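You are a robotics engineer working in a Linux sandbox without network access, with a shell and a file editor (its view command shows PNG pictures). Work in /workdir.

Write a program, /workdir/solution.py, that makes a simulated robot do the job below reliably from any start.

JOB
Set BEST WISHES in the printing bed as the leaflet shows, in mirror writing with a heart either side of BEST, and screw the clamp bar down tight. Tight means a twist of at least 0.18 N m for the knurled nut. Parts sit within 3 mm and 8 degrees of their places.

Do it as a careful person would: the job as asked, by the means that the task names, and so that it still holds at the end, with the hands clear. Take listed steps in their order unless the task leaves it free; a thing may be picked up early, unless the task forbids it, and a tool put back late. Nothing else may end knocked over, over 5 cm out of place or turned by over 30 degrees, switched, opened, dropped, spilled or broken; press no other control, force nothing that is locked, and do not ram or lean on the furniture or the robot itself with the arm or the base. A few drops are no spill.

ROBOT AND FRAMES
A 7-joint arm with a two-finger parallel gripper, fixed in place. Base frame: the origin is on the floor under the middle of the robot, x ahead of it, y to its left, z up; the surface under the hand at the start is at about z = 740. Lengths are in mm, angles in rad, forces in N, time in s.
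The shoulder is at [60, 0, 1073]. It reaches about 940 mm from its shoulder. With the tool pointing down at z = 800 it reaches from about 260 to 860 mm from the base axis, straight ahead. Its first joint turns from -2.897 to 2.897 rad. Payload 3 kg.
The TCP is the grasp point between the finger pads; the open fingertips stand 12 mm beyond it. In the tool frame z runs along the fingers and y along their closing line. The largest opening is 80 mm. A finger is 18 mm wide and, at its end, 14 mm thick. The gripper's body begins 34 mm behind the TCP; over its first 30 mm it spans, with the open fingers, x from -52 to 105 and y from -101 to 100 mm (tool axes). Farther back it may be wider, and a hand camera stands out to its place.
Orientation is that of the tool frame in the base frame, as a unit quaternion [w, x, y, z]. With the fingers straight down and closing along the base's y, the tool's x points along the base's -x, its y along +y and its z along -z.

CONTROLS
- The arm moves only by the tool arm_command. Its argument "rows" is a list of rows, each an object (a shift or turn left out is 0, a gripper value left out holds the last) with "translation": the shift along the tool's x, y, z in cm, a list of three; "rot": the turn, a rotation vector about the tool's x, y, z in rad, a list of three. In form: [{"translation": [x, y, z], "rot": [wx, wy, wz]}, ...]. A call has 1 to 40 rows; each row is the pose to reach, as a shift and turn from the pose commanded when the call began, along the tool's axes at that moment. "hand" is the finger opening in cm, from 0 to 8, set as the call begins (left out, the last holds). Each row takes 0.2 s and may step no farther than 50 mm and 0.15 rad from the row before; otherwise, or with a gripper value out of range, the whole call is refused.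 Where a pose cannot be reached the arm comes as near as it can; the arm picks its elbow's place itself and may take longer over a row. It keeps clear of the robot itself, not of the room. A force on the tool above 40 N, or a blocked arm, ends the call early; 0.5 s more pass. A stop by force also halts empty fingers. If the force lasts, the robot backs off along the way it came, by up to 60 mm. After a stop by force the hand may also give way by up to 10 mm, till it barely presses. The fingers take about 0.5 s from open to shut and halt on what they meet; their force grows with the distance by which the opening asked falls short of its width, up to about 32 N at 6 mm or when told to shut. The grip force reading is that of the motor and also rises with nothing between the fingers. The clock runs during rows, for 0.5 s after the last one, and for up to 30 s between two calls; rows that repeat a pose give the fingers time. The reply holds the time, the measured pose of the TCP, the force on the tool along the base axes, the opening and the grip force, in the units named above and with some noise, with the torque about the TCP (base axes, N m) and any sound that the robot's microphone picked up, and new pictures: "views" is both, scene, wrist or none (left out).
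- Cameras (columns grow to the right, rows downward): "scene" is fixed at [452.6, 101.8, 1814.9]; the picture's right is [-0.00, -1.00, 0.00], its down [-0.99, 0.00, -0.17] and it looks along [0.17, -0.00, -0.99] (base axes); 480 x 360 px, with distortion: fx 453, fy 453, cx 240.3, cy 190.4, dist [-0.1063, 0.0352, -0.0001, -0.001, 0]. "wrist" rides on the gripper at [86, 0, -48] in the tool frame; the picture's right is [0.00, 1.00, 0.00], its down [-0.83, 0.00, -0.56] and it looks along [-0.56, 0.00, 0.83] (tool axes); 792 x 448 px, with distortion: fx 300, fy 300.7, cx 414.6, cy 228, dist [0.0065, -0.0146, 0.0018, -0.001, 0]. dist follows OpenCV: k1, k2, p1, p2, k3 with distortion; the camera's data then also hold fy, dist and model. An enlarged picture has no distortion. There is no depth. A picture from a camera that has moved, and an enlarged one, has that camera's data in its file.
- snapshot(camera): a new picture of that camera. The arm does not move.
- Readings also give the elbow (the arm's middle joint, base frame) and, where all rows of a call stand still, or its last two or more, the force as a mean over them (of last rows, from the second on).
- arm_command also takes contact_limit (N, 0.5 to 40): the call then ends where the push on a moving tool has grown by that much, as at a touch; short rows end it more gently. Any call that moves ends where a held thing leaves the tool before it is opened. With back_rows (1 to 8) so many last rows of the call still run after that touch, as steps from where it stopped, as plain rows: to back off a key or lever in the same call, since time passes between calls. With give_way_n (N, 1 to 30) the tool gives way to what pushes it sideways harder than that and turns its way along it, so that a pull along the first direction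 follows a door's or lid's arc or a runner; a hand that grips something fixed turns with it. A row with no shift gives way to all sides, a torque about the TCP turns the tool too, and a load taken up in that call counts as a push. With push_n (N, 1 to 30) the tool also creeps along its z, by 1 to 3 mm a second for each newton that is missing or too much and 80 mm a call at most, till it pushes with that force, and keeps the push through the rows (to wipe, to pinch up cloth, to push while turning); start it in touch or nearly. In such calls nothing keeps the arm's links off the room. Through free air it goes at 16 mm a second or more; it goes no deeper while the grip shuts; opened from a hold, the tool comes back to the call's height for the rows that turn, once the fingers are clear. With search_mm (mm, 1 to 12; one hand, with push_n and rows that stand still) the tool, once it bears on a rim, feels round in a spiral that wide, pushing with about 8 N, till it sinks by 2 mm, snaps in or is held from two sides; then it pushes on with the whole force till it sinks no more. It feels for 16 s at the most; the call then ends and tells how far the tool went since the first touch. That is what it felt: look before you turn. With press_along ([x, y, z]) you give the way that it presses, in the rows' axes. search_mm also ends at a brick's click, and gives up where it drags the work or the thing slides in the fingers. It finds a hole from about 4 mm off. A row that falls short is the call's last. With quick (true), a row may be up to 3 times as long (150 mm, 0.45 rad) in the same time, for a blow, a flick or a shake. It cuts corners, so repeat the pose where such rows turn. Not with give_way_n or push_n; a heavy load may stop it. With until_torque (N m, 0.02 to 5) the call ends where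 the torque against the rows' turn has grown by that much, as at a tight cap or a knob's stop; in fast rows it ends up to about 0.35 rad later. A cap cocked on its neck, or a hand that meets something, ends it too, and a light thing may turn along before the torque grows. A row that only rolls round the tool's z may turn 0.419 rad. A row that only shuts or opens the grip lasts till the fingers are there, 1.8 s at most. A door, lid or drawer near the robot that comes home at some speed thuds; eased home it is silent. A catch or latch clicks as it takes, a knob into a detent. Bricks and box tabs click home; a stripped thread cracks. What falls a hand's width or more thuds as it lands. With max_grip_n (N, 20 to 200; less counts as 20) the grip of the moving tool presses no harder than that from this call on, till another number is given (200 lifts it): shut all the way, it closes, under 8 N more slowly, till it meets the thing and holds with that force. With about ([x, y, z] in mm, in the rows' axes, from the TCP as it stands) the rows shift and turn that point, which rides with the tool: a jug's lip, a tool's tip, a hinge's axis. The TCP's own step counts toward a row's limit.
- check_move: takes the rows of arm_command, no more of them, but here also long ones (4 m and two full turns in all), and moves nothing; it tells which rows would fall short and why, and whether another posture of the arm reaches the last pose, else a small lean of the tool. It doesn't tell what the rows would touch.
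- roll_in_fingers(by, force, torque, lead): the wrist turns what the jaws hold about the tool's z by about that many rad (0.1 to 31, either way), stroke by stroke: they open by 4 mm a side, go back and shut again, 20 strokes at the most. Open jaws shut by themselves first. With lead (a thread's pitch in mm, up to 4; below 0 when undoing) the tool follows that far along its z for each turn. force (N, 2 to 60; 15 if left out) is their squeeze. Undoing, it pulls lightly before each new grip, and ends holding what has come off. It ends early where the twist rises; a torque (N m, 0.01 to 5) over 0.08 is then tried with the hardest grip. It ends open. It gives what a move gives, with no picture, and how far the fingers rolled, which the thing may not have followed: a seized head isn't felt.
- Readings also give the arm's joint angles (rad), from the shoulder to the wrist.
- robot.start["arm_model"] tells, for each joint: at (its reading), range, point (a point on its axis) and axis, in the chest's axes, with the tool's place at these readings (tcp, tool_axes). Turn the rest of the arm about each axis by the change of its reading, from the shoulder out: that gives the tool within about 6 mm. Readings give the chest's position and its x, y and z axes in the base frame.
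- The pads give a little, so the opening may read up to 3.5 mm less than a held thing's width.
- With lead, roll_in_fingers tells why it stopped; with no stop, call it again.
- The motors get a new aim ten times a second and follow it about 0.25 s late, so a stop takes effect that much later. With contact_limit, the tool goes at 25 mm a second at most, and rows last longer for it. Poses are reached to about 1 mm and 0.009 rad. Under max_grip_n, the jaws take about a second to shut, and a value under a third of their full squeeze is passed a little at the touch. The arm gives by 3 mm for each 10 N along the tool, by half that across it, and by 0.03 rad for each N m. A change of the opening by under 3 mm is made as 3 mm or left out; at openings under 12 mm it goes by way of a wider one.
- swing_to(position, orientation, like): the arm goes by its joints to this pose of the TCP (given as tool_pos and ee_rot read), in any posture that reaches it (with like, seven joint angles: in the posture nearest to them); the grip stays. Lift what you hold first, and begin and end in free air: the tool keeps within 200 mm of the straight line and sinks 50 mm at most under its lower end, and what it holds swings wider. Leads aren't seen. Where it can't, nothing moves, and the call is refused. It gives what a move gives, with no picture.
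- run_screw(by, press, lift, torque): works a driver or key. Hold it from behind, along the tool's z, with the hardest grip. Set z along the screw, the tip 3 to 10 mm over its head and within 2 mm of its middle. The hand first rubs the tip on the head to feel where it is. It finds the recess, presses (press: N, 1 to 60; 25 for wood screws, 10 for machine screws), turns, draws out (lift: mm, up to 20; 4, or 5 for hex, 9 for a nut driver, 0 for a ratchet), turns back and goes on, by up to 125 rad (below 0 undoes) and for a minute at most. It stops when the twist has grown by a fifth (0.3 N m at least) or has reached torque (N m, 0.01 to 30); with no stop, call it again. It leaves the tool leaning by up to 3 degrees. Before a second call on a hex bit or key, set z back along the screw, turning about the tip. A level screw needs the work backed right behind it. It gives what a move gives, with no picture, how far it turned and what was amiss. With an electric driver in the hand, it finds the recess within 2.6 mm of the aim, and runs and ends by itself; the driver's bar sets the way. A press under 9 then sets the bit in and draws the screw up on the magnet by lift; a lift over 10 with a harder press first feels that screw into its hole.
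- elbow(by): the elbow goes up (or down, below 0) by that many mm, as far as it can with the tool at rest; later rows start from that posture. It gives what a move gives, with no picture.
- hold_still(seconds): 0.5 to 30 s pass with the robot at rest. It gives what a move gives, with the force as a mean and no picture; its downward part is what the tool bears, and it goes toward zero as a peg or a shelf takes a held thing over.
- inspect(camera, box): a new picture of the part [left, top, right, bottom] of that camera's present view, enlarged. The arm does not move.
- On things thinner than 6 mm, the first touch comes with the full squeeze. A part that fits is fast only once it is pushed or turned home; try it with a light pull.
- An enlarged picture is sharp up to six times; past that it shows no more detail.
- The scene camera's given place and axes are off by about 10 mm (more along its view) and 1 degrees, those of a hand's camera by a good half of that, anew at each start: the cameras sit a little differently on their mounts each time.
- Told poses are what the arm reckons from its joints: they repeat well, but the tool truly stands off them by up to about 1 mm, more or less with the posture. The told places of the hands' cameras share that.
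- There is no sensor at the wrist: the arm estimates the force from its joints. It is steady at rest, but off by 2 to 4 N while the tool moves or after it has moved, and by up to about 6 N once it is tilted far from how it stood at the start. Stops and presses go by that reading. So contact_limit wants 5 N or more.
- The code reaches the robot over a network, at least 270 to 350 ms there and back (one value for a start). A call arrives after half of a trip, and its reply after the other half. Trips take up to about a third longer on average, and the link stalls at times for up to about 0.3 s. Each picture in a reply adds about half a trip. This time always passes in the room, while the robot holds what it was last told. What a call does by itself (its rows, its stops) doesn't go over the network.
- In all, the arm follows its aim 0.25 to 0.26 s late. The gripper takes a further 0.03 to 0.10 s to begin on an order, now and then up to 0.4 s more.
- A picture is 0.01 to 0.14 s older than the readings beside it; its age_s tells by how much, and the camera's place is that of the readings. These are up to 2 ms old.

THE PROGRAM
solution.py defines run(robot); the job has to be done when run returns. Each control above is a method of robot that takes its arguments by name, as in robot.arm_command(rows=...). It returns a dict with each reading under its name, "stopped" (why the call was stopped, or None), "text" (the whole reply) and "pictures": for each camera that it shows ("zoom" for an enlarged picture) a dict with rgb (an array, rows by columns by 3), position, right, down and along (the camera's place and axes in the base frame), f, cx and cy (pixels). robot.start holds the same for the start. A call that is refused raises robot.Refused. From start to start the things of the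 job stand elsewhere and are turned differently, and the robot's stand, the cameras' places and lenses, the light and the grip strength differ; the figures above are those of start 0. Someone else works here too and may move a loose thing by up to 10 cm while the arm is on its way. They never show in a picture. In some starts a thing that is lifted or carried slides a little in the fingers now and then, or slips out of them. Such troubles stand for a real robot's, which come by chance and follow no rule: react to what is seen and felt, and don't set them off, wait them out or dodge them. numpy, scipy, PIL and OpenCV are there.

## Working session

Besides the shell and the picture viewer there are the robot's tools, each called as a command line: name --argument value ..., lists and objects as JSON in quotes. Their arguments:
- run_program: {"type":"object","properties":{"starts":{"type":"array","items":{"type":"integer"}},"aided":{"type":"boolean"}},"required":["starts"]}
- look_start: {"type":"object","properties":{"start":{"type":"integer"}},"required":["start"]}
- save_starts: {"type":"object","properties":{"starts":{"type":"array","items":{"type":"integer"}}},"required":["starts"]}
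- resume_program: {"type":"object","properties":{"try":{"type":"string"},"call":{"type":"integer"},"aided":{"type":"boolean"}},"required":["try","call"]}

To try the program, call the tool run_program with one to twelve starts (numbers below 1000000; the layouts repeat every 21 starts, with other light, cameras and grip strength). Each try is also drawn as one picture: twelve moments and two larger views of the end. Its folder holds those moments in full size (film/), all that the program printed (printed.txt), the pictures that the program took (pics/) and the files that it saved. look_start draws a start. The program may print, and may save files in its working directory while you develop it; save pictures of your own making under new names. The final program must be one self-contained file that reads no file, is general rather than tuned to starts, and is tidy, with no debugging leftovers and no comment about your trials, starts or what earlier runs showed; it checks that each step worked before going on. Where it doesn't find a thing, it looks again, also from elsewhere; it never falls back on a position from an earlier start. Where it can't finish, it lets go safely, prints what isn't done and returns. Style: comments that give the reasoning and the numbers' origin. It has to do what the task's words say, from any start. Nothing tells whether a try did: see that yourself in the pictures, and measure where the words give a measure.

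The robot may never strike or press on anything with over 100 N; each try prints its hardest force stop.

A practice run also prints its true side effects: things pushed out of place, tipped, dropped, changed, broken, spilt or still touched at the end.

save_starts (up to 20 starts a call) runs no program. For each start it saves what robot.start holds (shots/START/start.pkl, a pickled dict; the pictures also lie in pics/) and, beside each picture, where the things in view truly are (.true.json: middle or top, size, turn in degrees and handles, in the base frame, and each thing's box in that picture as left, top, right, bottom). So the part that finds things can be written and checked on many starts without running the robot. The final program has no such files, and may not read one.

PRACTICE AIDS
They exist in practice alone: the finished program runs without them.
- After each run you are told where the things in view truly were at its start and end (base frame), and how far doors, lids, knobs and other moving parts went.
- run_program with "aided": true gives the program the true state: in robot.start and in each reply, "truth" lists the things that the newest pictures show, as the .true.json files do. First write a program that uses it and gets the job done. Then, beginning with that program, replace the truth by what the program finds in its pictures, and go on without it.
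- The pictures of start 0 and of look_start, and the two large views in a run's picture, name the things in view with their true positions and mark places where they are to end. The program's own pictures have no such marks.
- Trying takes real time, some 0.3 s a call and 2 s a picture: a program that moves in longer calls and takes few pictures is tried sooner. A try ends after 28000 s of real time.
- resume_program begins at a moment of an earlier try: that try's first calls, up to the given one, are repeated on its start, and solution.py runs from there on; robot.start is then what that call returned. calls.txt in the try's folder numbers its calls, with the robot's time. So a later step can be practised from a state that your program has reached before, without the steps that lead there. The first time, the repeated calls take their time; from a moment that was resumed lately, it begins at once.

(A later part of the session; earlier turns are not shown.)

View /workdir/tmp/a.png

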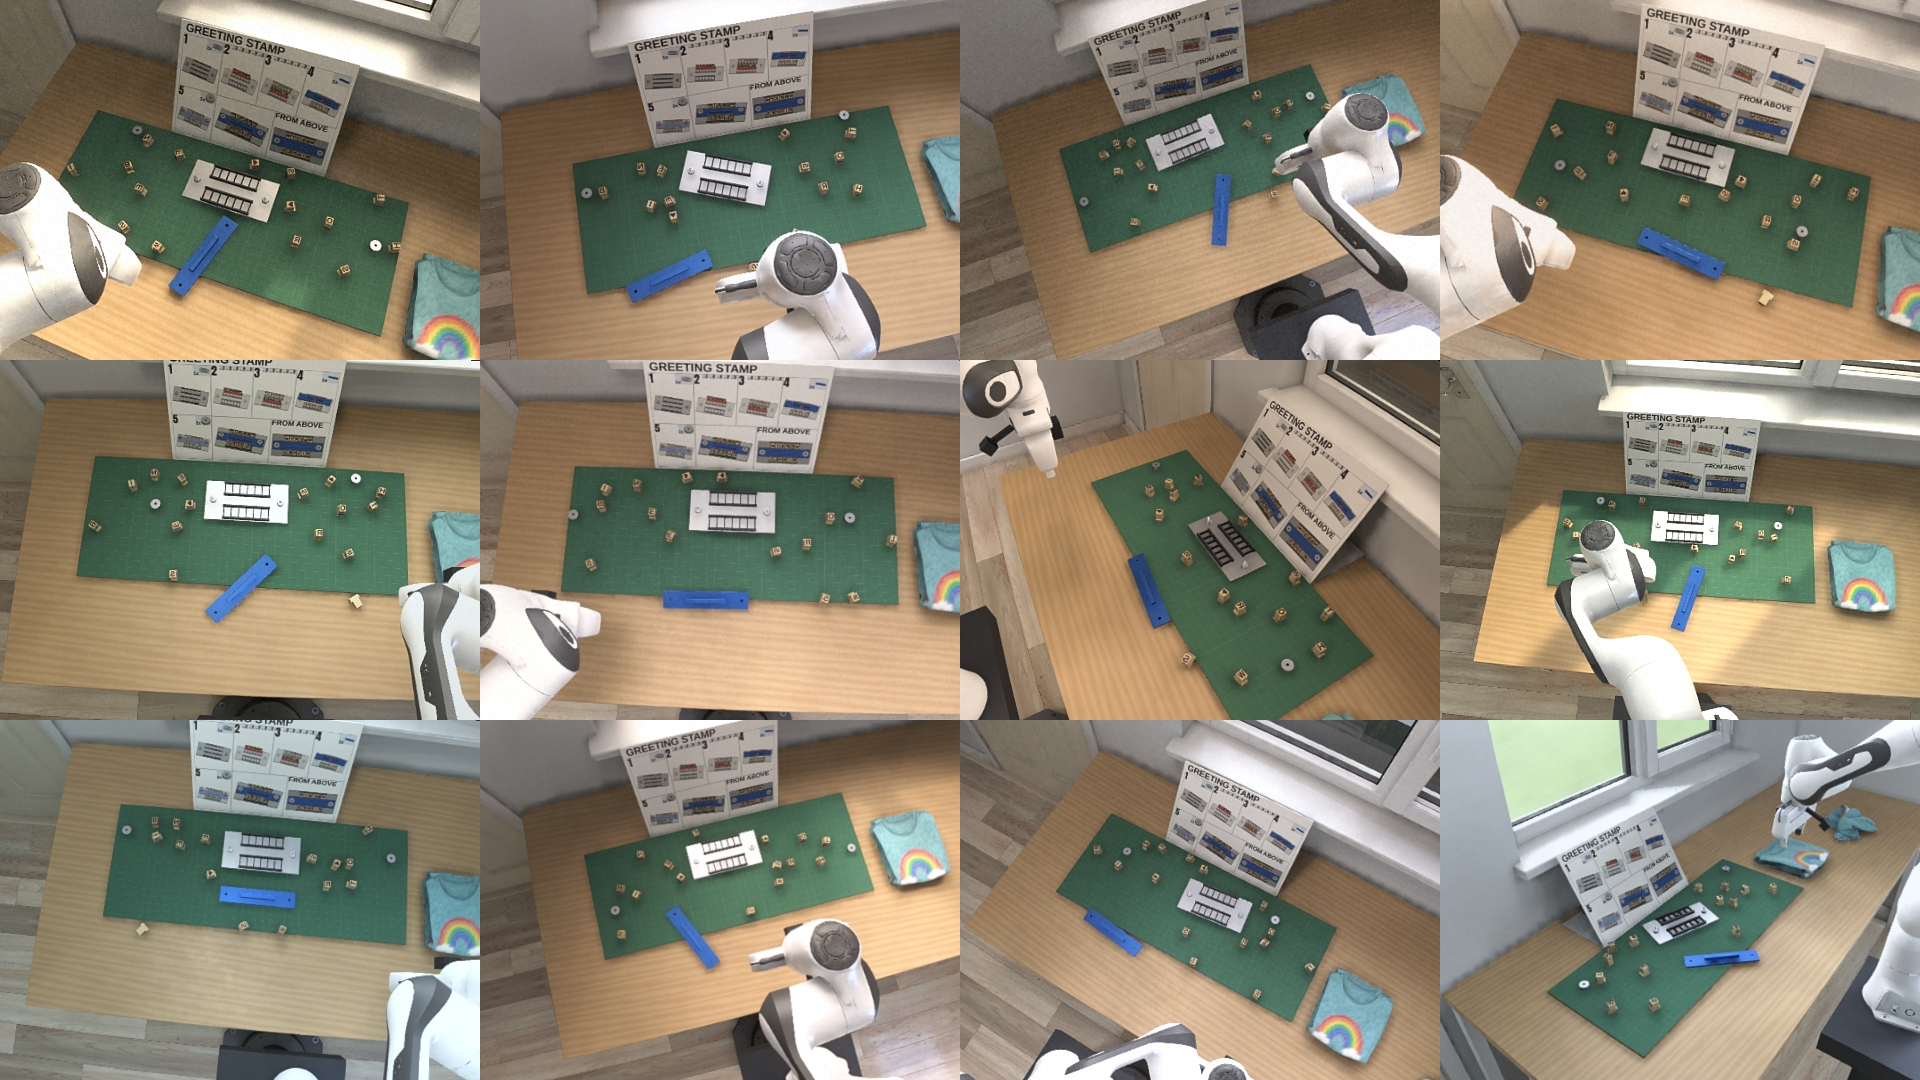

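```bash
cd /workdir; cat > lib0.py <<'E'
import numpy as np, cv2, pickle
from scipy.spatial.transform import Rotation as Rot
def quat_R(q): return Rot.from_quat([q[1],q[2],q[3],q[0]]).as_matrix()
def R_quat(R):
    q=Rot.from_matrix(R).as_quat(); return [float(q[3]),float(q[0]),float(q[1]),float(q[2])]
def Rz(a): return Rot.from_rotvec([0,0,a]).as_matrix()
def Ry(a): return Rot.from_rotvec([0,a,0]).as_matrix()
def Rx(a): return Rot.from_rotvec([a,0,0]).as_matrix()
DOWN=np.diag([-1.,1,-1])
class Arm:
    def __init__(s,robot):
        s.r=robot; s.last=robot.start; s.sync(); s.n=0
    def sync(s):
        s.p=np.array(s.last['tool_pos'],float); s.R=quat_R(s.last['ee_rot'])
    def rows(s,p,R,step=40,ang=0.13):
        d=s.R.T@(np.array(p,float)-s.p); w=Rot.from_matrix(s.R.T@R).as_rotvec()
        n=max(1,int(np.ceil(max(np.linalg.norm(d)/step,np.linalg.norm(w)/ang))))
        return [dict(translation=list(map(float,d*k/n/10)),rot=list(map(float,w*k/n))) for k in range(1,n+1)]
    def go(s,p,R=None,step=40,ang=0.13,hold=1,**kw):
        R=s.R if R is None else R
        rows=s.rows(p,R,step,ang); rows+=rows[-1:]*hold
        s.last=s.r.arm_command(rows=rows,**kw)
        s.p=np.array(p,float); s.R=R
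        e=np.array(s.last['tool_pos'])-s.p; er=Rot.from_matrix(quat_R(s.last['ee_rot'])@R.T).as_rotvec()
        print('go',np.round(p,1),'err',e.round(1),er.round(3),s.last['stopped'],'F',s.last['force'],'gap',s.last['finger_gap'],'q',s.last['joint angles'])
        if s.last['stopped'] or np.linalg.norm(e)>5: print(s.last['text']); s.sync()
        return s.last
    def keep(s,rep,name):
        pickle.dump(rep,open(name+'.pkl','wb'))
E
cat > solution.py <<'E'
import sys; sys.path.insert(0,'/workdir')
E
cat lib0.py > solution.py; cat >> solution.py <<'E'
def run(robot):
    a=Arm(robot)
    print(robot.start.keys())
    # leaflet
    a.go([600,110,1060],DOWN@Ry(-0.25),views='both')
    print(a.last['text'])
    for b in ([264,200,528,349],[264,299,528,448],[200,50,464,199]):
        r=robot.inspect(camera='wrist',box=b); print(r['text'], {k:(v if k!='rgb' else v.shape) for k,v in r['pictures']['zoom'].items()})
    r=robot.inspect(camera='scene',box=[140,0,340,150]); print(r['text'], {k:(v if k!='rgb' else v.shape) for k,v in r['pictures']['zoom'].items()})
    a.go([700,110,960],DOWN@Ry(-0.0),views='wrist')
    a.go([776,98,860],DOWN,views='wrist')
    r=robot.inspect(camera='wrist',box=[200,100,630,343])
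    a.go([662,219,840],DOWN,views='wrist')
    r=robot.inspect(camera='wrist',box=[315,150,515,263])
    a.go([745,468,840],DOWN,views='wrist')
    a.go([503,280,880],DOWN,views='both')
E
```

```text
(no output)
```

run_program --starts '[0]' --aided true

```text
start 0: the program ran to its end; ended at 19 s after 12 calls; force stops 0; side effects: none; picture: runs/004_start0/film.png
truly, at the start (base frame, mm): printing bed middle [776.0, 98.0, 763.0], turned -88.0 degrees; heart block middle [806.0, -90.0, 764.0], turned 126.0 degrees; letter b block middle [659.0, 373.0, 764.0], turned -144.0 degrees; letter e block middle [662.0, 219.0, 764.0], turned -52.0 degrees; letter s block middle [587.0, 131.0, 764.0], turned -144.0 degrees; letter t block middle [848.0, -248.0, 764.0], turned 21.0 degrees; heart block middle [786.0, 263.0, 764.0], turned 145.0 degrees; letter w block middle [647.0, 124.0, 764.0], turned 59.0 degrees; letter i block middle [855.0, 353.0, 764.0], turned 42.0 degrees; letter s block middle [817.0, -42.0, 764.0], turned -81.0 degrees; letter h block middle [763.0, -269.0, 764.0], turned -110.0 degrees; letter e block middle [724.0, 291.0, 764.0], turned 150.0 degrees; letter s block middle [607.0, 55.0, 764.0], turned -70.0 degrees; clamp bar middle [503.0, 280.0, 754.0], turned -70.0 degrees; knurled nut middle [745.0, 468.0, 755.0], turned 46.0 degrees; knurled nut middle [825.0, -140.0, 755.0], turned 35.0 degrees
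truly, at the end (base frame, mm): printing bed middle [776.0, 98.0, 763.0], turned -88.0 degrees; heart block middle [806.0, -90.0, 764.0], turned 126.0 degrees; letter b block middle [659.0, 373.0, 764.0], turned -144.0 degrees; letter e block middle [662.0, 219.0, 764.0], turned -52.0 degrees; letter s block middle [587.0, 131.0, 764.0], turned -144.0 degrees; letter t block middle [848.0, -248.0, 764.0], turned 21.0 degrees; heart block middle [786.0, 263.0, 764.0], turned 145.0 degrees; letter w block middle [647.0, 124.0, 764.0], turned 59.0 degrees; letter i block middle [855.0, 353.0, 764.0], turned 42.0 degrees; letter s block middle [817.0, -42.0, 764.0], turned -81.0 degrees; letter h block middle [763.0, -269.0, 764.0], turned -110.0 degrees; letter e block middle [724.0, 291.0, 764.0], turned 150.0 degrees; letter s block middle [607.0, 55.0, 764.0], turned -70.0 degrees; clamp bar middle [503.0, 280.0, 754.0], turned -70.0 degrees; knurled nut middle [745.0, 468.0, 755.0], turned 46.0 degrees; knurled nut middle [825.0, -140.0, 755.0], turned 35.0 degrees
, [0.0, 0.0, 1.0]]
3.00 times; it has an f, cx and cy of its own {'position': array([ 505. ,  108.4, 1085.5]), 'right': array([-0.0046,  1.    , -0.0013]), 'down': array([0.6631, 0.004 , 0.7484]), 'along': array([ 0.7484,  0.0026, -0.6632]), 'f': 900.4, 'cx': 451.3, 'cy': 84.8, 'age_s': 0.035, 'rgb': (447, 792, 3)}
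3.00 times; it has an f, cx and cy of its own {'position': array([ 504.9,  108.4, 1085.5]), 'right': array([-0.0047,  1.    , -0.0012]), 'down': array([0.6631, 0.0041, 0.7484]), 'along': array([ 0.7484,  0.0027, -0.6632]), 'f': 900.0, 'cx': 451.1, 'cy': -211.0, 'age_s': 0.026, 'rgb': (447, 792, 3)}
2.98 times; it has an f, cx and cy of its own {'position': array([ 504.9,  108.4, 1085.5]), 'right': array([-0.0046,  1.    , -0.0012]), 'down': array([0.6632, 0.004 , 0.7484]), 'along': array([ 0.7484,  0.0027, -0.6633]), 'f': 892.6, 'cx': 642.9, 'cy': 533.0, 'age_s': 0.037, 'rgb': (447, 792, 3)}
2.32 times; it has an f, cx and cy of its own {'position': array([ 452.6,  101.8, 1814.9]), 'right': array([-0.0045, -1.    ,  0.    ]), 'down': array([-0.9851,  0.0044, -0.1722]), 'along': array([ 1.722e-01, -8.000e-04, -9.851e-01]), 'f': 1050.6, 'cx': 240.3, 'cy': 452.0, 'age_s': 0.04, 'rgb': (358, 480, 3)}
go [700 110 960] err [-0.2 -0.1 -0.9] [ 0.002  0.    -0.002] None F [-2.2, 0.2, 0.5] gap 80.1 q [0.374, 0.426, -0.227, 1.792, 0.117, 0.935, 0.098]
go [776  98 860] err [-0.1 -0.5 -0.6] [ 0.    -0.002 -0.002] None F [-2.2, -0.6, -0.1] gap 80.1 q [0.302, 0.796, -0.213, 1.452, 0.192, 0.913, 0.035]
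go [662 219 840] err [-0.4 -0.1  0.1] [ 0.    -0.004 -0.002] None F [-1.3, 0.7, -0.4] gap 80.1 q [0.527, 0.597, -0.188, 1.862, 0.162, 0.695, 0.248]
go [745 468 840] err [ -9.2 -27.2  -0.6] [ 0.     0.    -0.002] None F [-2.9, -1.5, 0.0] gap 80.1 q [0.613, 1.337, -0.119, 0.499, 0.12, 1.309, 0.555]
clock: 14.8
tool_pos: [735.8, 440.8, 839.4]
ee_rot: [0.0, 0.001, 1.0, 0.0]
force: [-2.9, -1.5, 0.0]
moment: [0.18, -0.14, -0.05]
finger_gap: 80.1
gripper_force: 0.1
joint angles: [0.613, 1.337, -0.119, 0.499, 0.12, 1.309, 0.555]
elbow: [333.0, 180.0, 1067.2]
out of reach, approached as far as the arm can: row 7 (row 7: the arm is stretched; short by 28.0 mm and 0.0 rad)
joints allow a turn about the tool's z of: [1.571, -4.189]
chest position: [0.1, -0.2, 1073.1]
chest axes: [[1.0, 0.0, 0.0], [0.0, 1.0, 0.0], [0.0, 0.0, 1.0]]
go [503 280 880] err [-0.3 -0.3  0.4] [ 0.002 -0.004 -0.002] None F [-1.4, 1.2, -0.1] gap 80.1 q [0.764, 0.239, -0.195, 2.32, 0.082, 0.586, 0.508]
```

```bash
cd /workdir; ls runs/004_start0 runs/004_start0/pics; head -c 2500 runs/004_start0/printed.txt; cat runs/004_start0/calls.txt
```

```text
runs/004_start0:
calls.txt
film
film.png
pics
printed.txt
solution.py

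runs/004_start0/pics:
000_scene.json
000_scene.png
000_wrist.json
000_wrist.png
001_scene.json
001_scene.png
001_wrist.json
001_wrist.png
002_zoom.json
002_zoom.png
003_zoom.json
003_zoom.png
004_zoom.json
004_zoom.png
005_zoom.json
005_zoom.png
006_wrist.json
006_wrist.png
007_wrist.json
007_wrist.png
009_zoom.json
009_zoom.png
010_wrist.json
010_wrist.png
011_zoom.json
011_zoom.png
012_wrist.json
012_wrist.png
014_scene.json
014_scene.png
014_wrist.json
014_wrist.png
dict_keys(['stopped', 'text', 'clock', 'tool_pos', 'ee_rot', 'force', 'moment', 'finger_gap', 'gripper_force', 'joint angles', 'elbow', 'chest position', 'chest axes', 'truth', 'pictures', 'arm_model'])
go [ 600  110 1060] err [-0.3 -0.5 -0.6] [0.001 0.001 0.004] None F [-1.5, 0.1, -1.2] gap 80.1 q [0.452, -0.089, -0.239, 2.278, -0.108, 0.71, 0.281]
clock: 2.3
tool_pos: [599.7, 109.5, 1059.4]
ee_rot: [0.124, -0.002, 0.992, 0.001]
force: [-1.5, 0.1, -1.2]
moment: [0.2, -0.13, -0.16]
finger_gap: 80.1
gripper_force: 0.1
joint angles: [0.452, -0.089, -0.239, 2.278, -0.108, 0.71, 0.281]
elbow: [114.9, 5.0, 1395.0]
joints allow a turn about the tool's z of: [1.745, -3.84]
chest position: [0.1, -0.2, 1073.1]
chest axes: [[1.0, -0.0001, 0.0], [0.0001, 1.0, 0.0], [0.0, 0.0, 1.0]]
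3.00 times; it has an f, cx and cy of its own {'position': array([ 505. ,  108.4, 1085.5]), 'right': array([-0.0046,  1.    , -0.0013]), 'down': array([0.6631, 0.004 , 0.7484]), 'along': array([ 0.7484,  0.0026, -0.6632]), 'f': 900.4, 'cx': 451.3, 'cy': 84.8, 'age_s': 0.035, 'rgb': (447, 792, 3)}
3.00 times; it has an f, cx and cy of its own {'position': array([ 504.9,  108.4, 1085.5]), 'right': array([-0.0047,  1.    , -0.0012]), 'down': array([0.6631, 0.0041, 0.7484]), 'along': array([ 0.7484,  0.0027, -0.6632]), 'f': 900.0, 'cx': 451.1, 'cy': -211.0, 'age_s': 0.026, 'rgb': (447, 792, 3)}
2.98 times; it has an f, cx and cy of its own {'position': array([ 504.9,  108.4, 1085.5]), 'right': array([-0.0046,  1.    , -0.0012]), 'down': array([0.6632, 0.004 , 0.7484]), 'along': array([ 0.7484,  0.0027, -0.6633]), 'f': 892.6, 'cx': 642.9, 'cy': 533.0, 'age_s': 0.037, 'rgb': (447, 792, 3)}
2.32 times; it has an f, cx and cy of its own {'position': array([ 452.6,  101.8, 1814.9]), 'right': array([-0.0045, -1.    ,  0.    ]), 'down': array([-0.9851,  0.0044, -0.1722]), 'along': array([ 1.722e-01, -8.000e-04, -9.851e-01]), 'f': 1050.6, 'cx': 240.3, 'cy': 452.0, 'age_s': 0.04, 'rgb': (358, 480, 3)}
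go [700 110 960] err [-0.2 -0.1 -0.9] [ 0.002  0.    -0.002] None F [-2.2, 0.2, 0.5] gap 80.1 q [0.374, 0.426, -0.227, 1.792, 0.117, 0.935, 0.098]
go [776  98 860] err [-0.1 -0.5 -0.6] [ 0.    -0.002 -0.002] None F [-2.2, -0.6, -0.1] gap 80.1 q [0.302, 0.796, -0.213, 1.452, 0.192, 0.913, 0.035]
go [662 219 840] err [-0.4 -0.1  0.1] [ 0.    -0.004 -0.002] None F [-1.3, 0.7, -0.4] gap 80.1 q [0.527, 0.597, -0.188, 1.862, 0.162, 0.695, 0.248]
go [745 468 840] err [ -9.2 -27.2  -0.6] [ 0.     0.    -0.002] No1 2.3 s arm_command
2 3.0 s inspect
3 3.5 s inspect
4 4.0 s inspect
5 4.6 s inspect
6 6.6 s arm_command
7 8.7 s arm_command
8 9.3 s inspect
9 11.5 s arm_command
10 12.0 s inspect
11 14.8 s arm_command
12 18.3 s arm_command
```

View /workdir/runs/004_start0/pics/001_wrist.png

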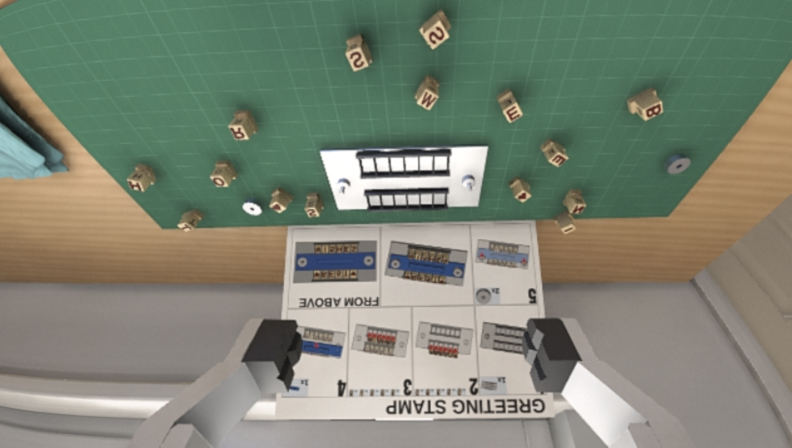

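View /workdir/runs/004_start0/pics/002_zoom.png

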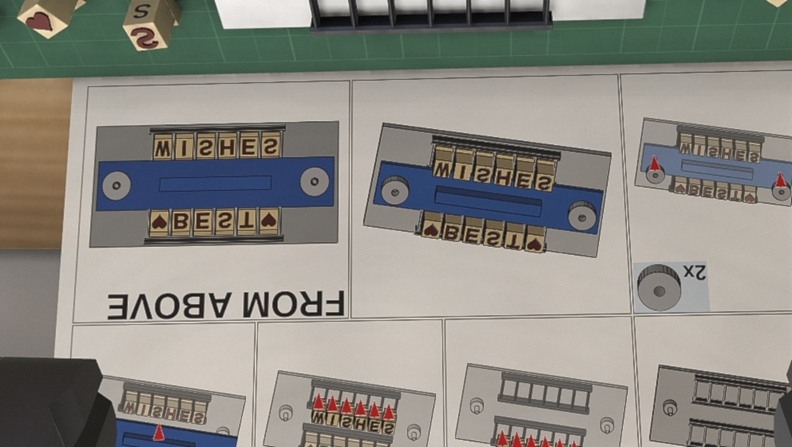

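View /workdir/runs/004_start0/pics/005_zoom.png

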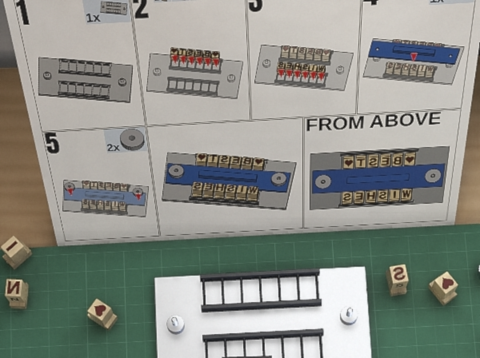

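View /workdir/runs/004_start0/pics/009_zoom.png

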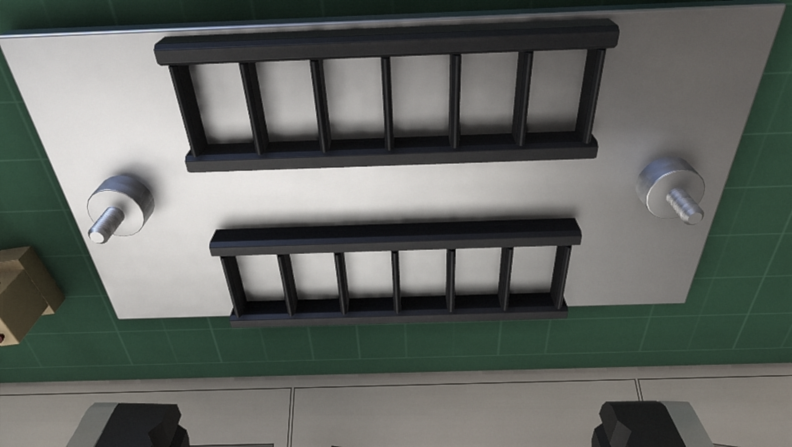

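View /workdir/runs/004_start0/pics/011_zoom.png

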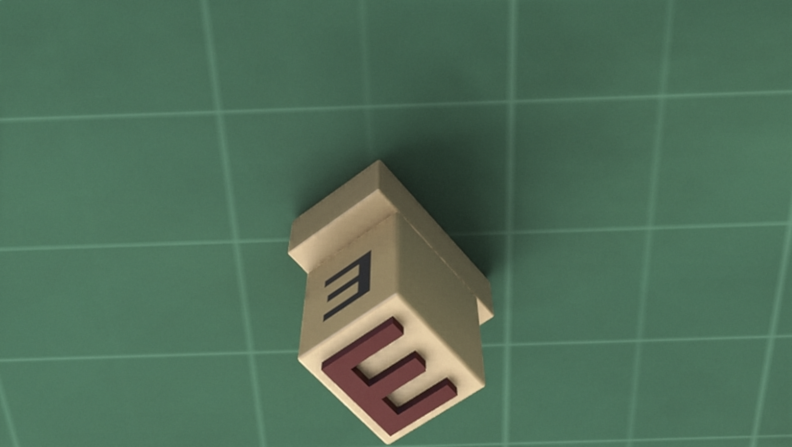

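View /workdir/runs/004_start0/pics/010_wrist.png

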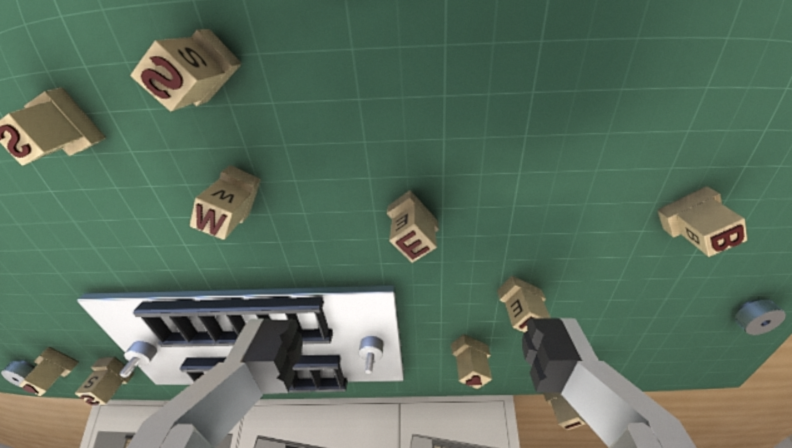

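View /workdir/runs/004_start0/pics/014_wrist.png

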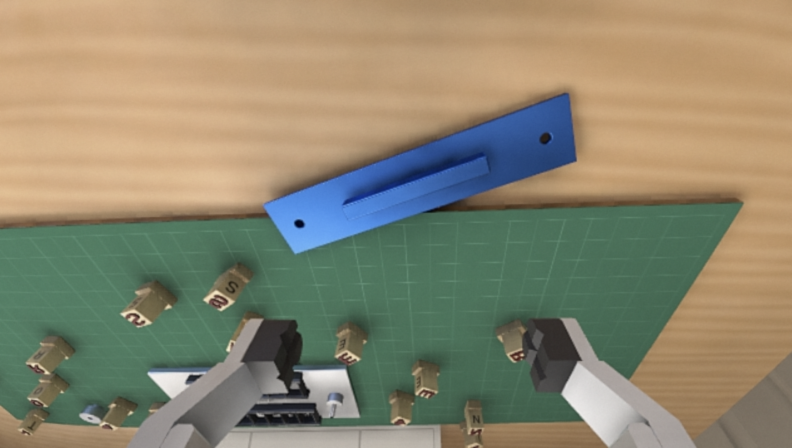

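look_start --start 20

```text
clock: 0.0
tool_pos: [464.0, -143.1, 1027.9]
ee_rot: [0.001, 0.0, 1.0, 0.0]
force: [0.0, 0.0, 0.0]
moment: [0.0, 0.0, 0.0]
finger_gap: 79.9
gripper_force: 0.1
joint angles: [0.066, -0.332, -0.398, 2.517, -0.157, 0.935, -0.218]
elbow: [31.1, -34.0, 1397.1]
chest position: [-0.0, -0.1, 1072.9]
chest axes: [[1.0, 0.0, 0.0], [0.0, 1.0, 0.0], [0.0, 0.0, 1.0]]
pictures: runs/005_start20/pics/000_scene.png, runs/005_start20/pics/000_wrist.png
```

```bash
cd /workdir; cat >> lib0.py <<'E'
CAM=np.array([86.,0,-48])
def look_pose(target,dist,az,el,roll=0):
    """camera at distance dist, coming from azimuth az (direction camera->target horizontally), el off vertical"""
    Rt=Rz(az)@Ry(-(el-0.5950))@DOWN@Rz(roll)
    along=Rt@np.array([-0.56,0,0.8285])
    cam=np.array(target,float)-dist*along
    return cam-Rt@CAM,Rt
def zoom_at(robot,pic,P,size):
    d=np.array(P,float)-pic['position']; z=d@pic['along']
    u=pic['cx']+pic['f']*(d@pic['right'])/z; v=pic['cy']+pic['f']*(d@pic['down'])/z
    h=max(74.7,pic['f']*size/z); w=h*792/448
    l=min(max(u-w/2,0),792-w); t=min(max(v-h/2,0),448-h)
    return robot.inspect(camera='wrist',box=[int(l),int(t),int(l+w),int(t+h)])
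E
cat lib0.py > solution.py; cat >> solution.py <<'E'
def run(robot):
    a=Arm(robot)
    def shot(T,dist,az,el,size):
        p,R=look_pose(T,dist,az,el)
        r=a.go(p,R,views='wrist'); 
        zoom_at(robot,r['pictures']['wrist'],T,size)
    bed=[776,98,755]
    a.go([600,110,1000],DOWN)
    shot(bed,230,0,0.6,150)
    shot(bed,230,0,0.25,150)
    shot(bed,230,1.5,0.6,230)
    shot(bed,200,1.5,1.0,150)
    a.go([700,110,950],DOWN)
    shot(bed,230,-1.5,0.6,230)
    a.go([700,110,950],DOWN)
    shot(bed,200,0,1.05,130)
    p,R=look_pose([960,110,880],260,0,1.0); r=a.go(p,R,views='wrist')
    for b in ([100,100,400,270],[400,100,700,270],[100,230,400,400],[400,230,700,400]): robot.inspect(camera='wrist',box=b)
    a.go([600,200,950],DOWN)
    bar=[503,280,754]
    shot(bar,220,0.35,0.3,140)
    shot(bar,200,0.35,1.0,130)
    shot(bar,200,1.9,0.9,130)
    a.go([650,300,950],DOWN)
    shot([745,468,755],180,0.5,0.7,45)
    shot([745,468,755],180,0.5,1.2,45)
    e=[662,219,764]
    shot(e,170,np.radians(-52+90),0.9,50)
    shot(e,170,np.radians(-52),0.9,50)
    shot(e,170,np.radians(-52),0.1,50)
    a.go([600,200,950],DOWN@Rz(1.2))
    shot(e,170,np.radians(-52-90),0.7,50)
E
```

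```text
(no output)
```

run_program --starts '[0]' --aided true

```text
start 0: the program ran to its end; ended at 72 s after 41 calls; force stops 0; side effects: none; picture: runs/006_start0/film.png
truly, at the start (base frame, mm): printing bed middle [776.0, 98.0, 763.0], turned -88.0 degrees; heart block middle [806.0, -90.0, 764.0], turned 126.0 degrees; letter b block middle [659.0, 373.0, 764.0], turned -144.0 degrees; letter e block middle [662.0, 219.0, 764.0], turned -52.0 degrees; letter s block middle [587.0, 131.0, 764.0], turned -144.0 degrees; letter t block middle [848.0, -248.0, 764.0], turned 21.0 degrees; heart block middle [786.0, 263.0, 764.0], turned 145.0 degrees; letter w block middle [647.0, 124.0, 764.0], turned 59.0 degrees; letter i block middle [855.0, 353.0, 764.0], turned 42.0 degrees; letter s block middle [817.0, -42.0, 764.0], turned -81.0 degrees; letter h block middle [763.0, -269.0, 764.0], turned -110.0 degrees; letter e block middle [724.0, 291.0, 764.0], turned 150.0 degrees; letter s block middle [607.0, 55.0, 764.0], turned -70.0 degrees; clamp bar middle [503.0, 280.0, 754.0], turned -70.0 degrees; knurled nut middle [745.0, 468.0, 755.0], turned 46.0 degrees; knurled nut middle [825.0, -140.0, 755.0], turned 35.0 degrees
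truly, at the end (base frame, mm): printing bed middle [776.0, 98.0, 763.0], turned -88.0 degrees; heart block middle [806.0, -90.0, 764.0], turned 126.0 degrees; letter b block middle [659.0, 373.0, 764.0], turned -144.0 degrees; letter e block middle [662.0, 219.0, 764.0], turned -52.0 degrees; letter s block middle [587.0, 131.0, 764.0], turned -144.0 degrees; letter t block middle [848.0, -248.0, 764.0], turned 21.0 degrees; heart block middle [786.0, 263.0, 764.0], turned 145.0 degrees; letter w block middle [647.0, 124.0, 764.0], turned 59.0 degrees; letter s block middle [817.0, -42.0, 764.0], turned -81.0 degrees; letter h block middle [763.0, -269.0, 764.0], turned -110.0 degrees; letter e block middle [724.0, 291.0, 764.0], turned 150.0 degrees; letter s block middle [607.0, 55.0, 764.0], turned -70.0 degrees; clamp bar middle [503.0, 280.0, 754.0], turned -70.0 degrees; knurled nut middle [825.0, -140.0, 755.0], turned 35.0 degrees; green project board middle [704.0, 97.0, 744.0], turned -88.0 degrees; greeting stamp leaflet middle [970.0, 106.0, 873.0], turned -88.0 degrees
0.8 -0.7] [ 0.    -0.002 -0.002] None F [-1.7, 0.3, 0.3] gap 80.1 q [0.34, 0.63, -0.243, 1.47, 0.122, 0.656, 0.091]
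go [600 200 950] err [-0.5  0.2 -0.7] [ 0.    -0.002  0.006] None F [-0.4, -0.8, -0.6] gap 80.1 q [0.543, 0.234, -0.192, 2.103, 0.059, 0.806, 0.311]
go [506.2 281.2 893.3] err [-0.2  0.   0.2] [-0.001  0.002 -0.   ] None F [-1.7, 0.1, -0.5] gap 80.1 q [0.602, 0.335, -0.058, 2.065, 0.087, 1.035, 0.138]
go [437.  255.9 851.9] err [-1.   0.3 -0.7] [ 0.001  0.    -0.003] None F [-0.4, 0.2, 1.1] gap 80.1 q [1.368, 0.265, -0.869, 2.71, -0.7, -0.19, 0.927]
go [522.4 223.1 858.5] err [-0.6  0.1  0. ] [ 0.003 -0.001  0.001] None F [-2.0, 0.8, 0.0] gap 80.1 q [-0.902, 0.834, 1.215, 2.316, -0.794, 0.679, -1.038]
go [650 300 950] err [-0.7 -0.3 -0.8] [-0.002  0.002  0.002] None F [-2.7, -0.1, -0.4] gap 80.1 q [-0.173, 0.606, 0.759, 1.721, -0.48, 1.012, 0.757]
go [722.8 455.9 854. ] err [ 0.4  0.  -0. ] [-0.004 -0.001 -0.001] None F [-0.8, -0.3, 0.3] gap 80.1 q [0.267, 1.18, 0.658, 0.949, -0.696, 1.091, 0.351]
go [683.8 434.6 829.8] err [-0.1  0.3 -0.1] [ 0.002 -0.     0.002] None F [-2.0, -0.3, 1.5] gap 80.1 q [0.236, 0.897, 0.356, 1.588, -1.248, 0.213, 1.051]
go [633.1 196.4 849.8] err [-0.2 -0.  -0.7] [0.002 0.002 0.003] None F [-0.7, 0.2, 2.0] gap 80.1 q [-0.518, 0.644, 0.771, 2.145, -0.864, 0.349, 0.216]
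go [639.4 247.9 849.8] err [-0.7  1.  -0.6] [ 0.002  0.    -0.001] None F [-0.9, -0.9, 0.6] gap 80.1 q [0.134, 0.571, 0.34, 1.915, -0.738, 0.749, 1.895]
go [684.2 190.6 850.1] err [-0.2  0.3 -0.8] [0.002 0.003 0.005] None F [-2.3, 0.2, -2.4] gap 80.1 q [-0.379, 0.88, 0.709, 1.592, -0.101, 1.061, 1.154]
go [600 200 950] err [-0.5  0.5 -0.1] [ 0.002 -0.001 -0.001] None F [-0.6, -0.3, -1.4] gap 80.1 q [-0.291, 0.291, 0.668, 2.096, -0.243, 0.827, 1.723]
go [676.9 230.6 855.4] err [-8.5 -3.4  8.8] [ 0.01  -0.004  0.126] None F [-1.7, 0.2, -0.8] gap 80.1 q [1.36, 1.531, -1.543, 1.639, 1.452, 1.592, 2.073]
clock: 71.6
tool_pos: [668.4, 227.2, 864.2]
ee_rot: [0.016, 0.922, 0.384, -0.045]
force: [-1.7, 0.2, -0.8]
moment: [0.06, -0.13, -0.12]
finger_gap: 80.1
gripper_force: 0.0
joint angles: [1.36, 1.531, -1.543, 1.639, 1.452, 1.592, 2.073]
elbow: [206.8, 291.0, 1083.2]
out of reach, approached as far as the arm can: row 10 (row 10: joint 7 at its end (1 is at the shoulder); short by 12.0 mm and 0.122 rad)
joints allow a turn about the tool's z of: [0.0, -5.76]
chest position: [0.1, -0.2, 1073.1]
chest axes: [[1.0, 0.0, 0.0], [0.0, 1.0, 0.0], [0.0, 0.0, 1.0]]
```

```bash
cd /workdir; ls runs/006_start0/pics | grep png | tr '\n' ' '; cat > tmp/mont.py <<'E'
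import sys,cv2,numpy as np
# usage: mont.py cols scale files...
cols=int(sys.argv[1]); sc=float(sys.argv[2]); ims=[]
for f in sys.argv[3:]:
    im=cv2.imread(f); im=cv2.resize(im,(int(792*sc),int(448*sc)),interpolation=cv2.INTER_AREA)
    cv2.putText(im,f.split('/')[-1][:-4],(4,14),0,0.5,(0,255,255),1); ims.append(im)
while len(ims)%cols: ims.append(ims[0]*0)
cv2.imwrite('tmp/a.png',np.vstack([np.hstack(ims[i:i+cols]) for i in range(0,len(ims),cols)]))
E
python3 tmp/mont.py 2 1 $(ls runs/006_start0/pics/*zoom.png | head -6)
```

```text
000_scene.png 000_wrist.png 002_wrist.png 003_zoom.png 004_wrist.png 006_zoom.png 007_wrist.png 008_zoom.png 009_wrist.png 011_zoom.png 013_wrist.png 015_zoom.png 017_wrist.png 019_zoom.png 020_wrist.png 021_zoom.png 022_zoom.png 023_zoom.png 024_zoom.png 027_wrist.png 028_zoom.png 030_wrist.png 031_zoom.png 032_wrist.png 034_zoom.png 036_wrist.png 038_zoom.png 039_wrist.png 040_zoom.png 041_wrist.png 043_zoom.png 044_wrist.png 045_zoom.png 046_wrist.png 048_zoom.png 050_wrist.png 052_zoom.png 
```

View /workdir/tmp/a.png

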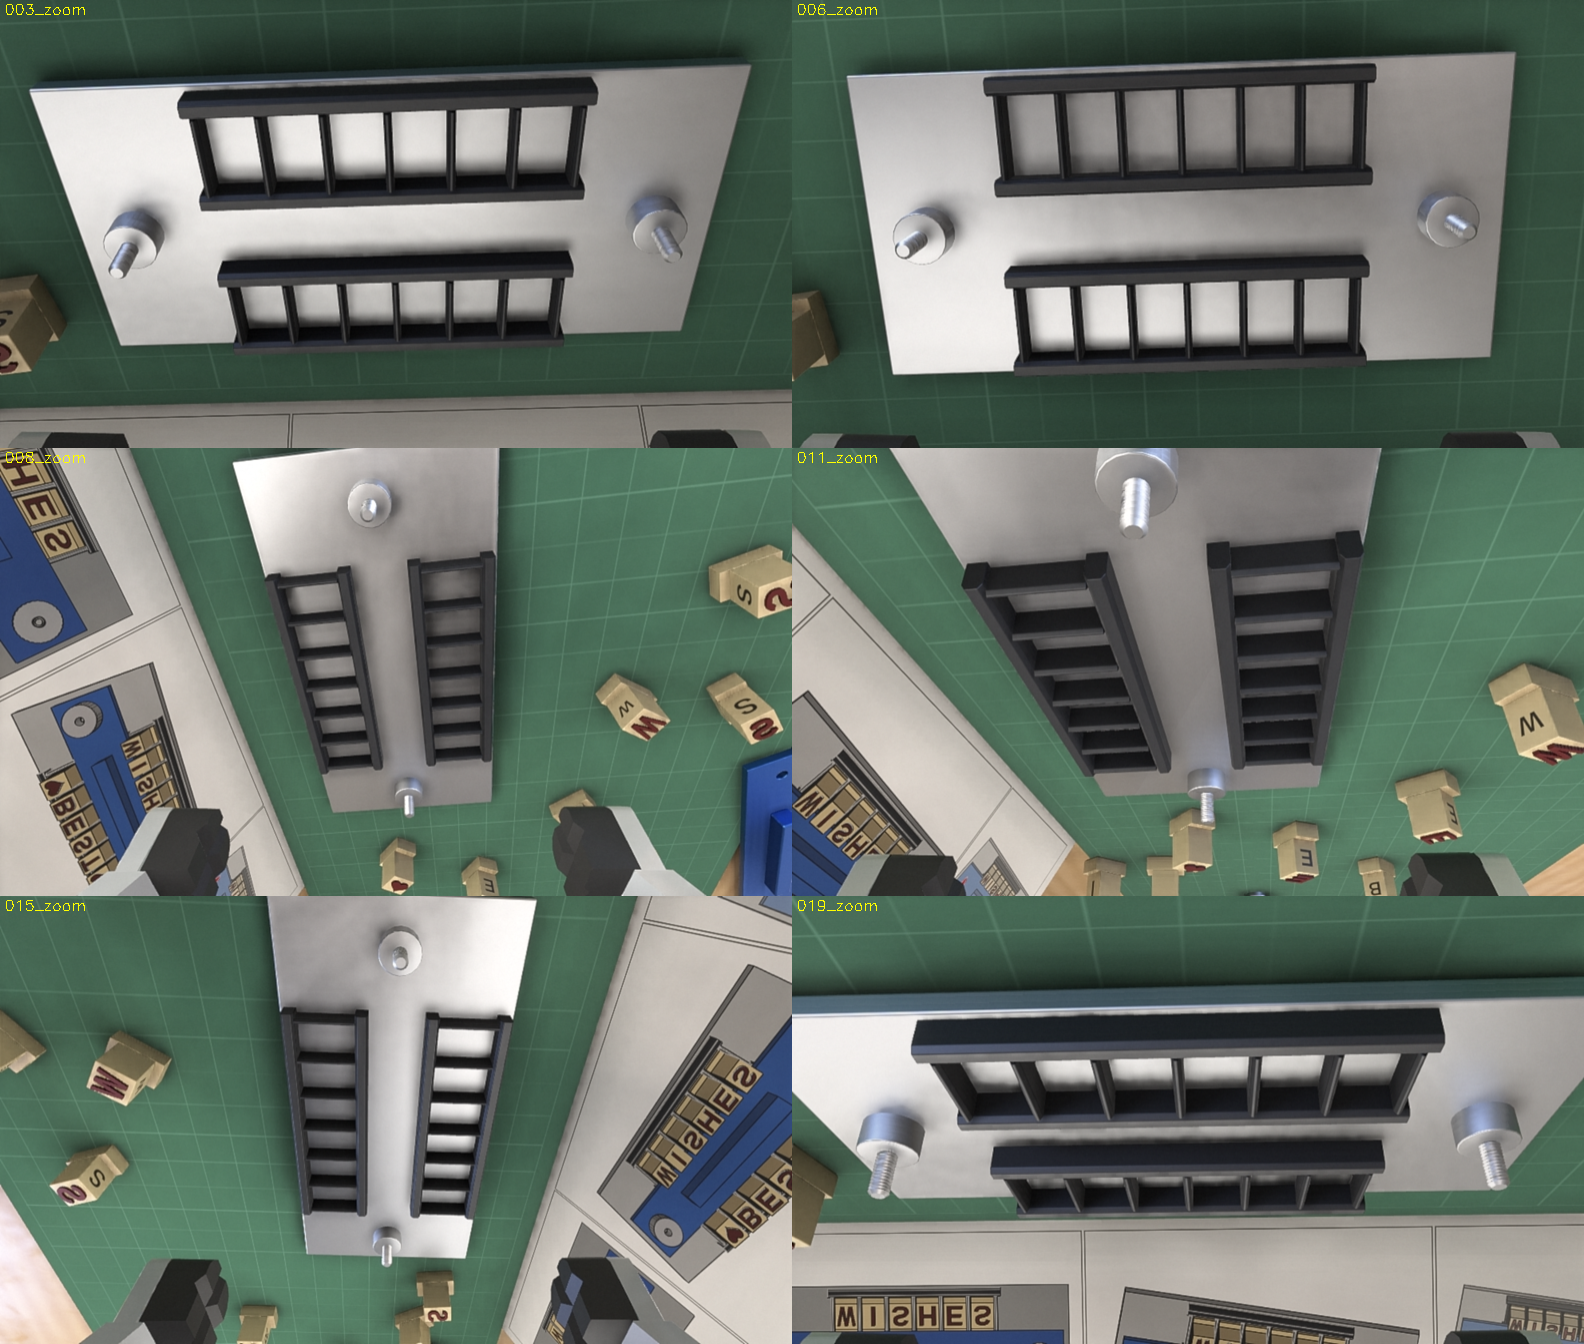

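```bash
cd /workdir; P=runs/006_start0/pics; python3 - <<'E'
import cv2,numpy as np
P='runs/006_start0/pics/'
ims=[cv2.imread(P+f'{n}.png')[::-1,::-1] for n in ('024_zoom','023_zoom','022_zoom','021_zoom')]
cv2.imwrite('tmp/b.png',np.vstack([np.hstack(ims[:2]),np.hstack(ims[2:])]))
E
python3 tmp/mont.py 3 0.8 $(ls $P/*zoom.png | tail -9)
```

```text
(no output)
```

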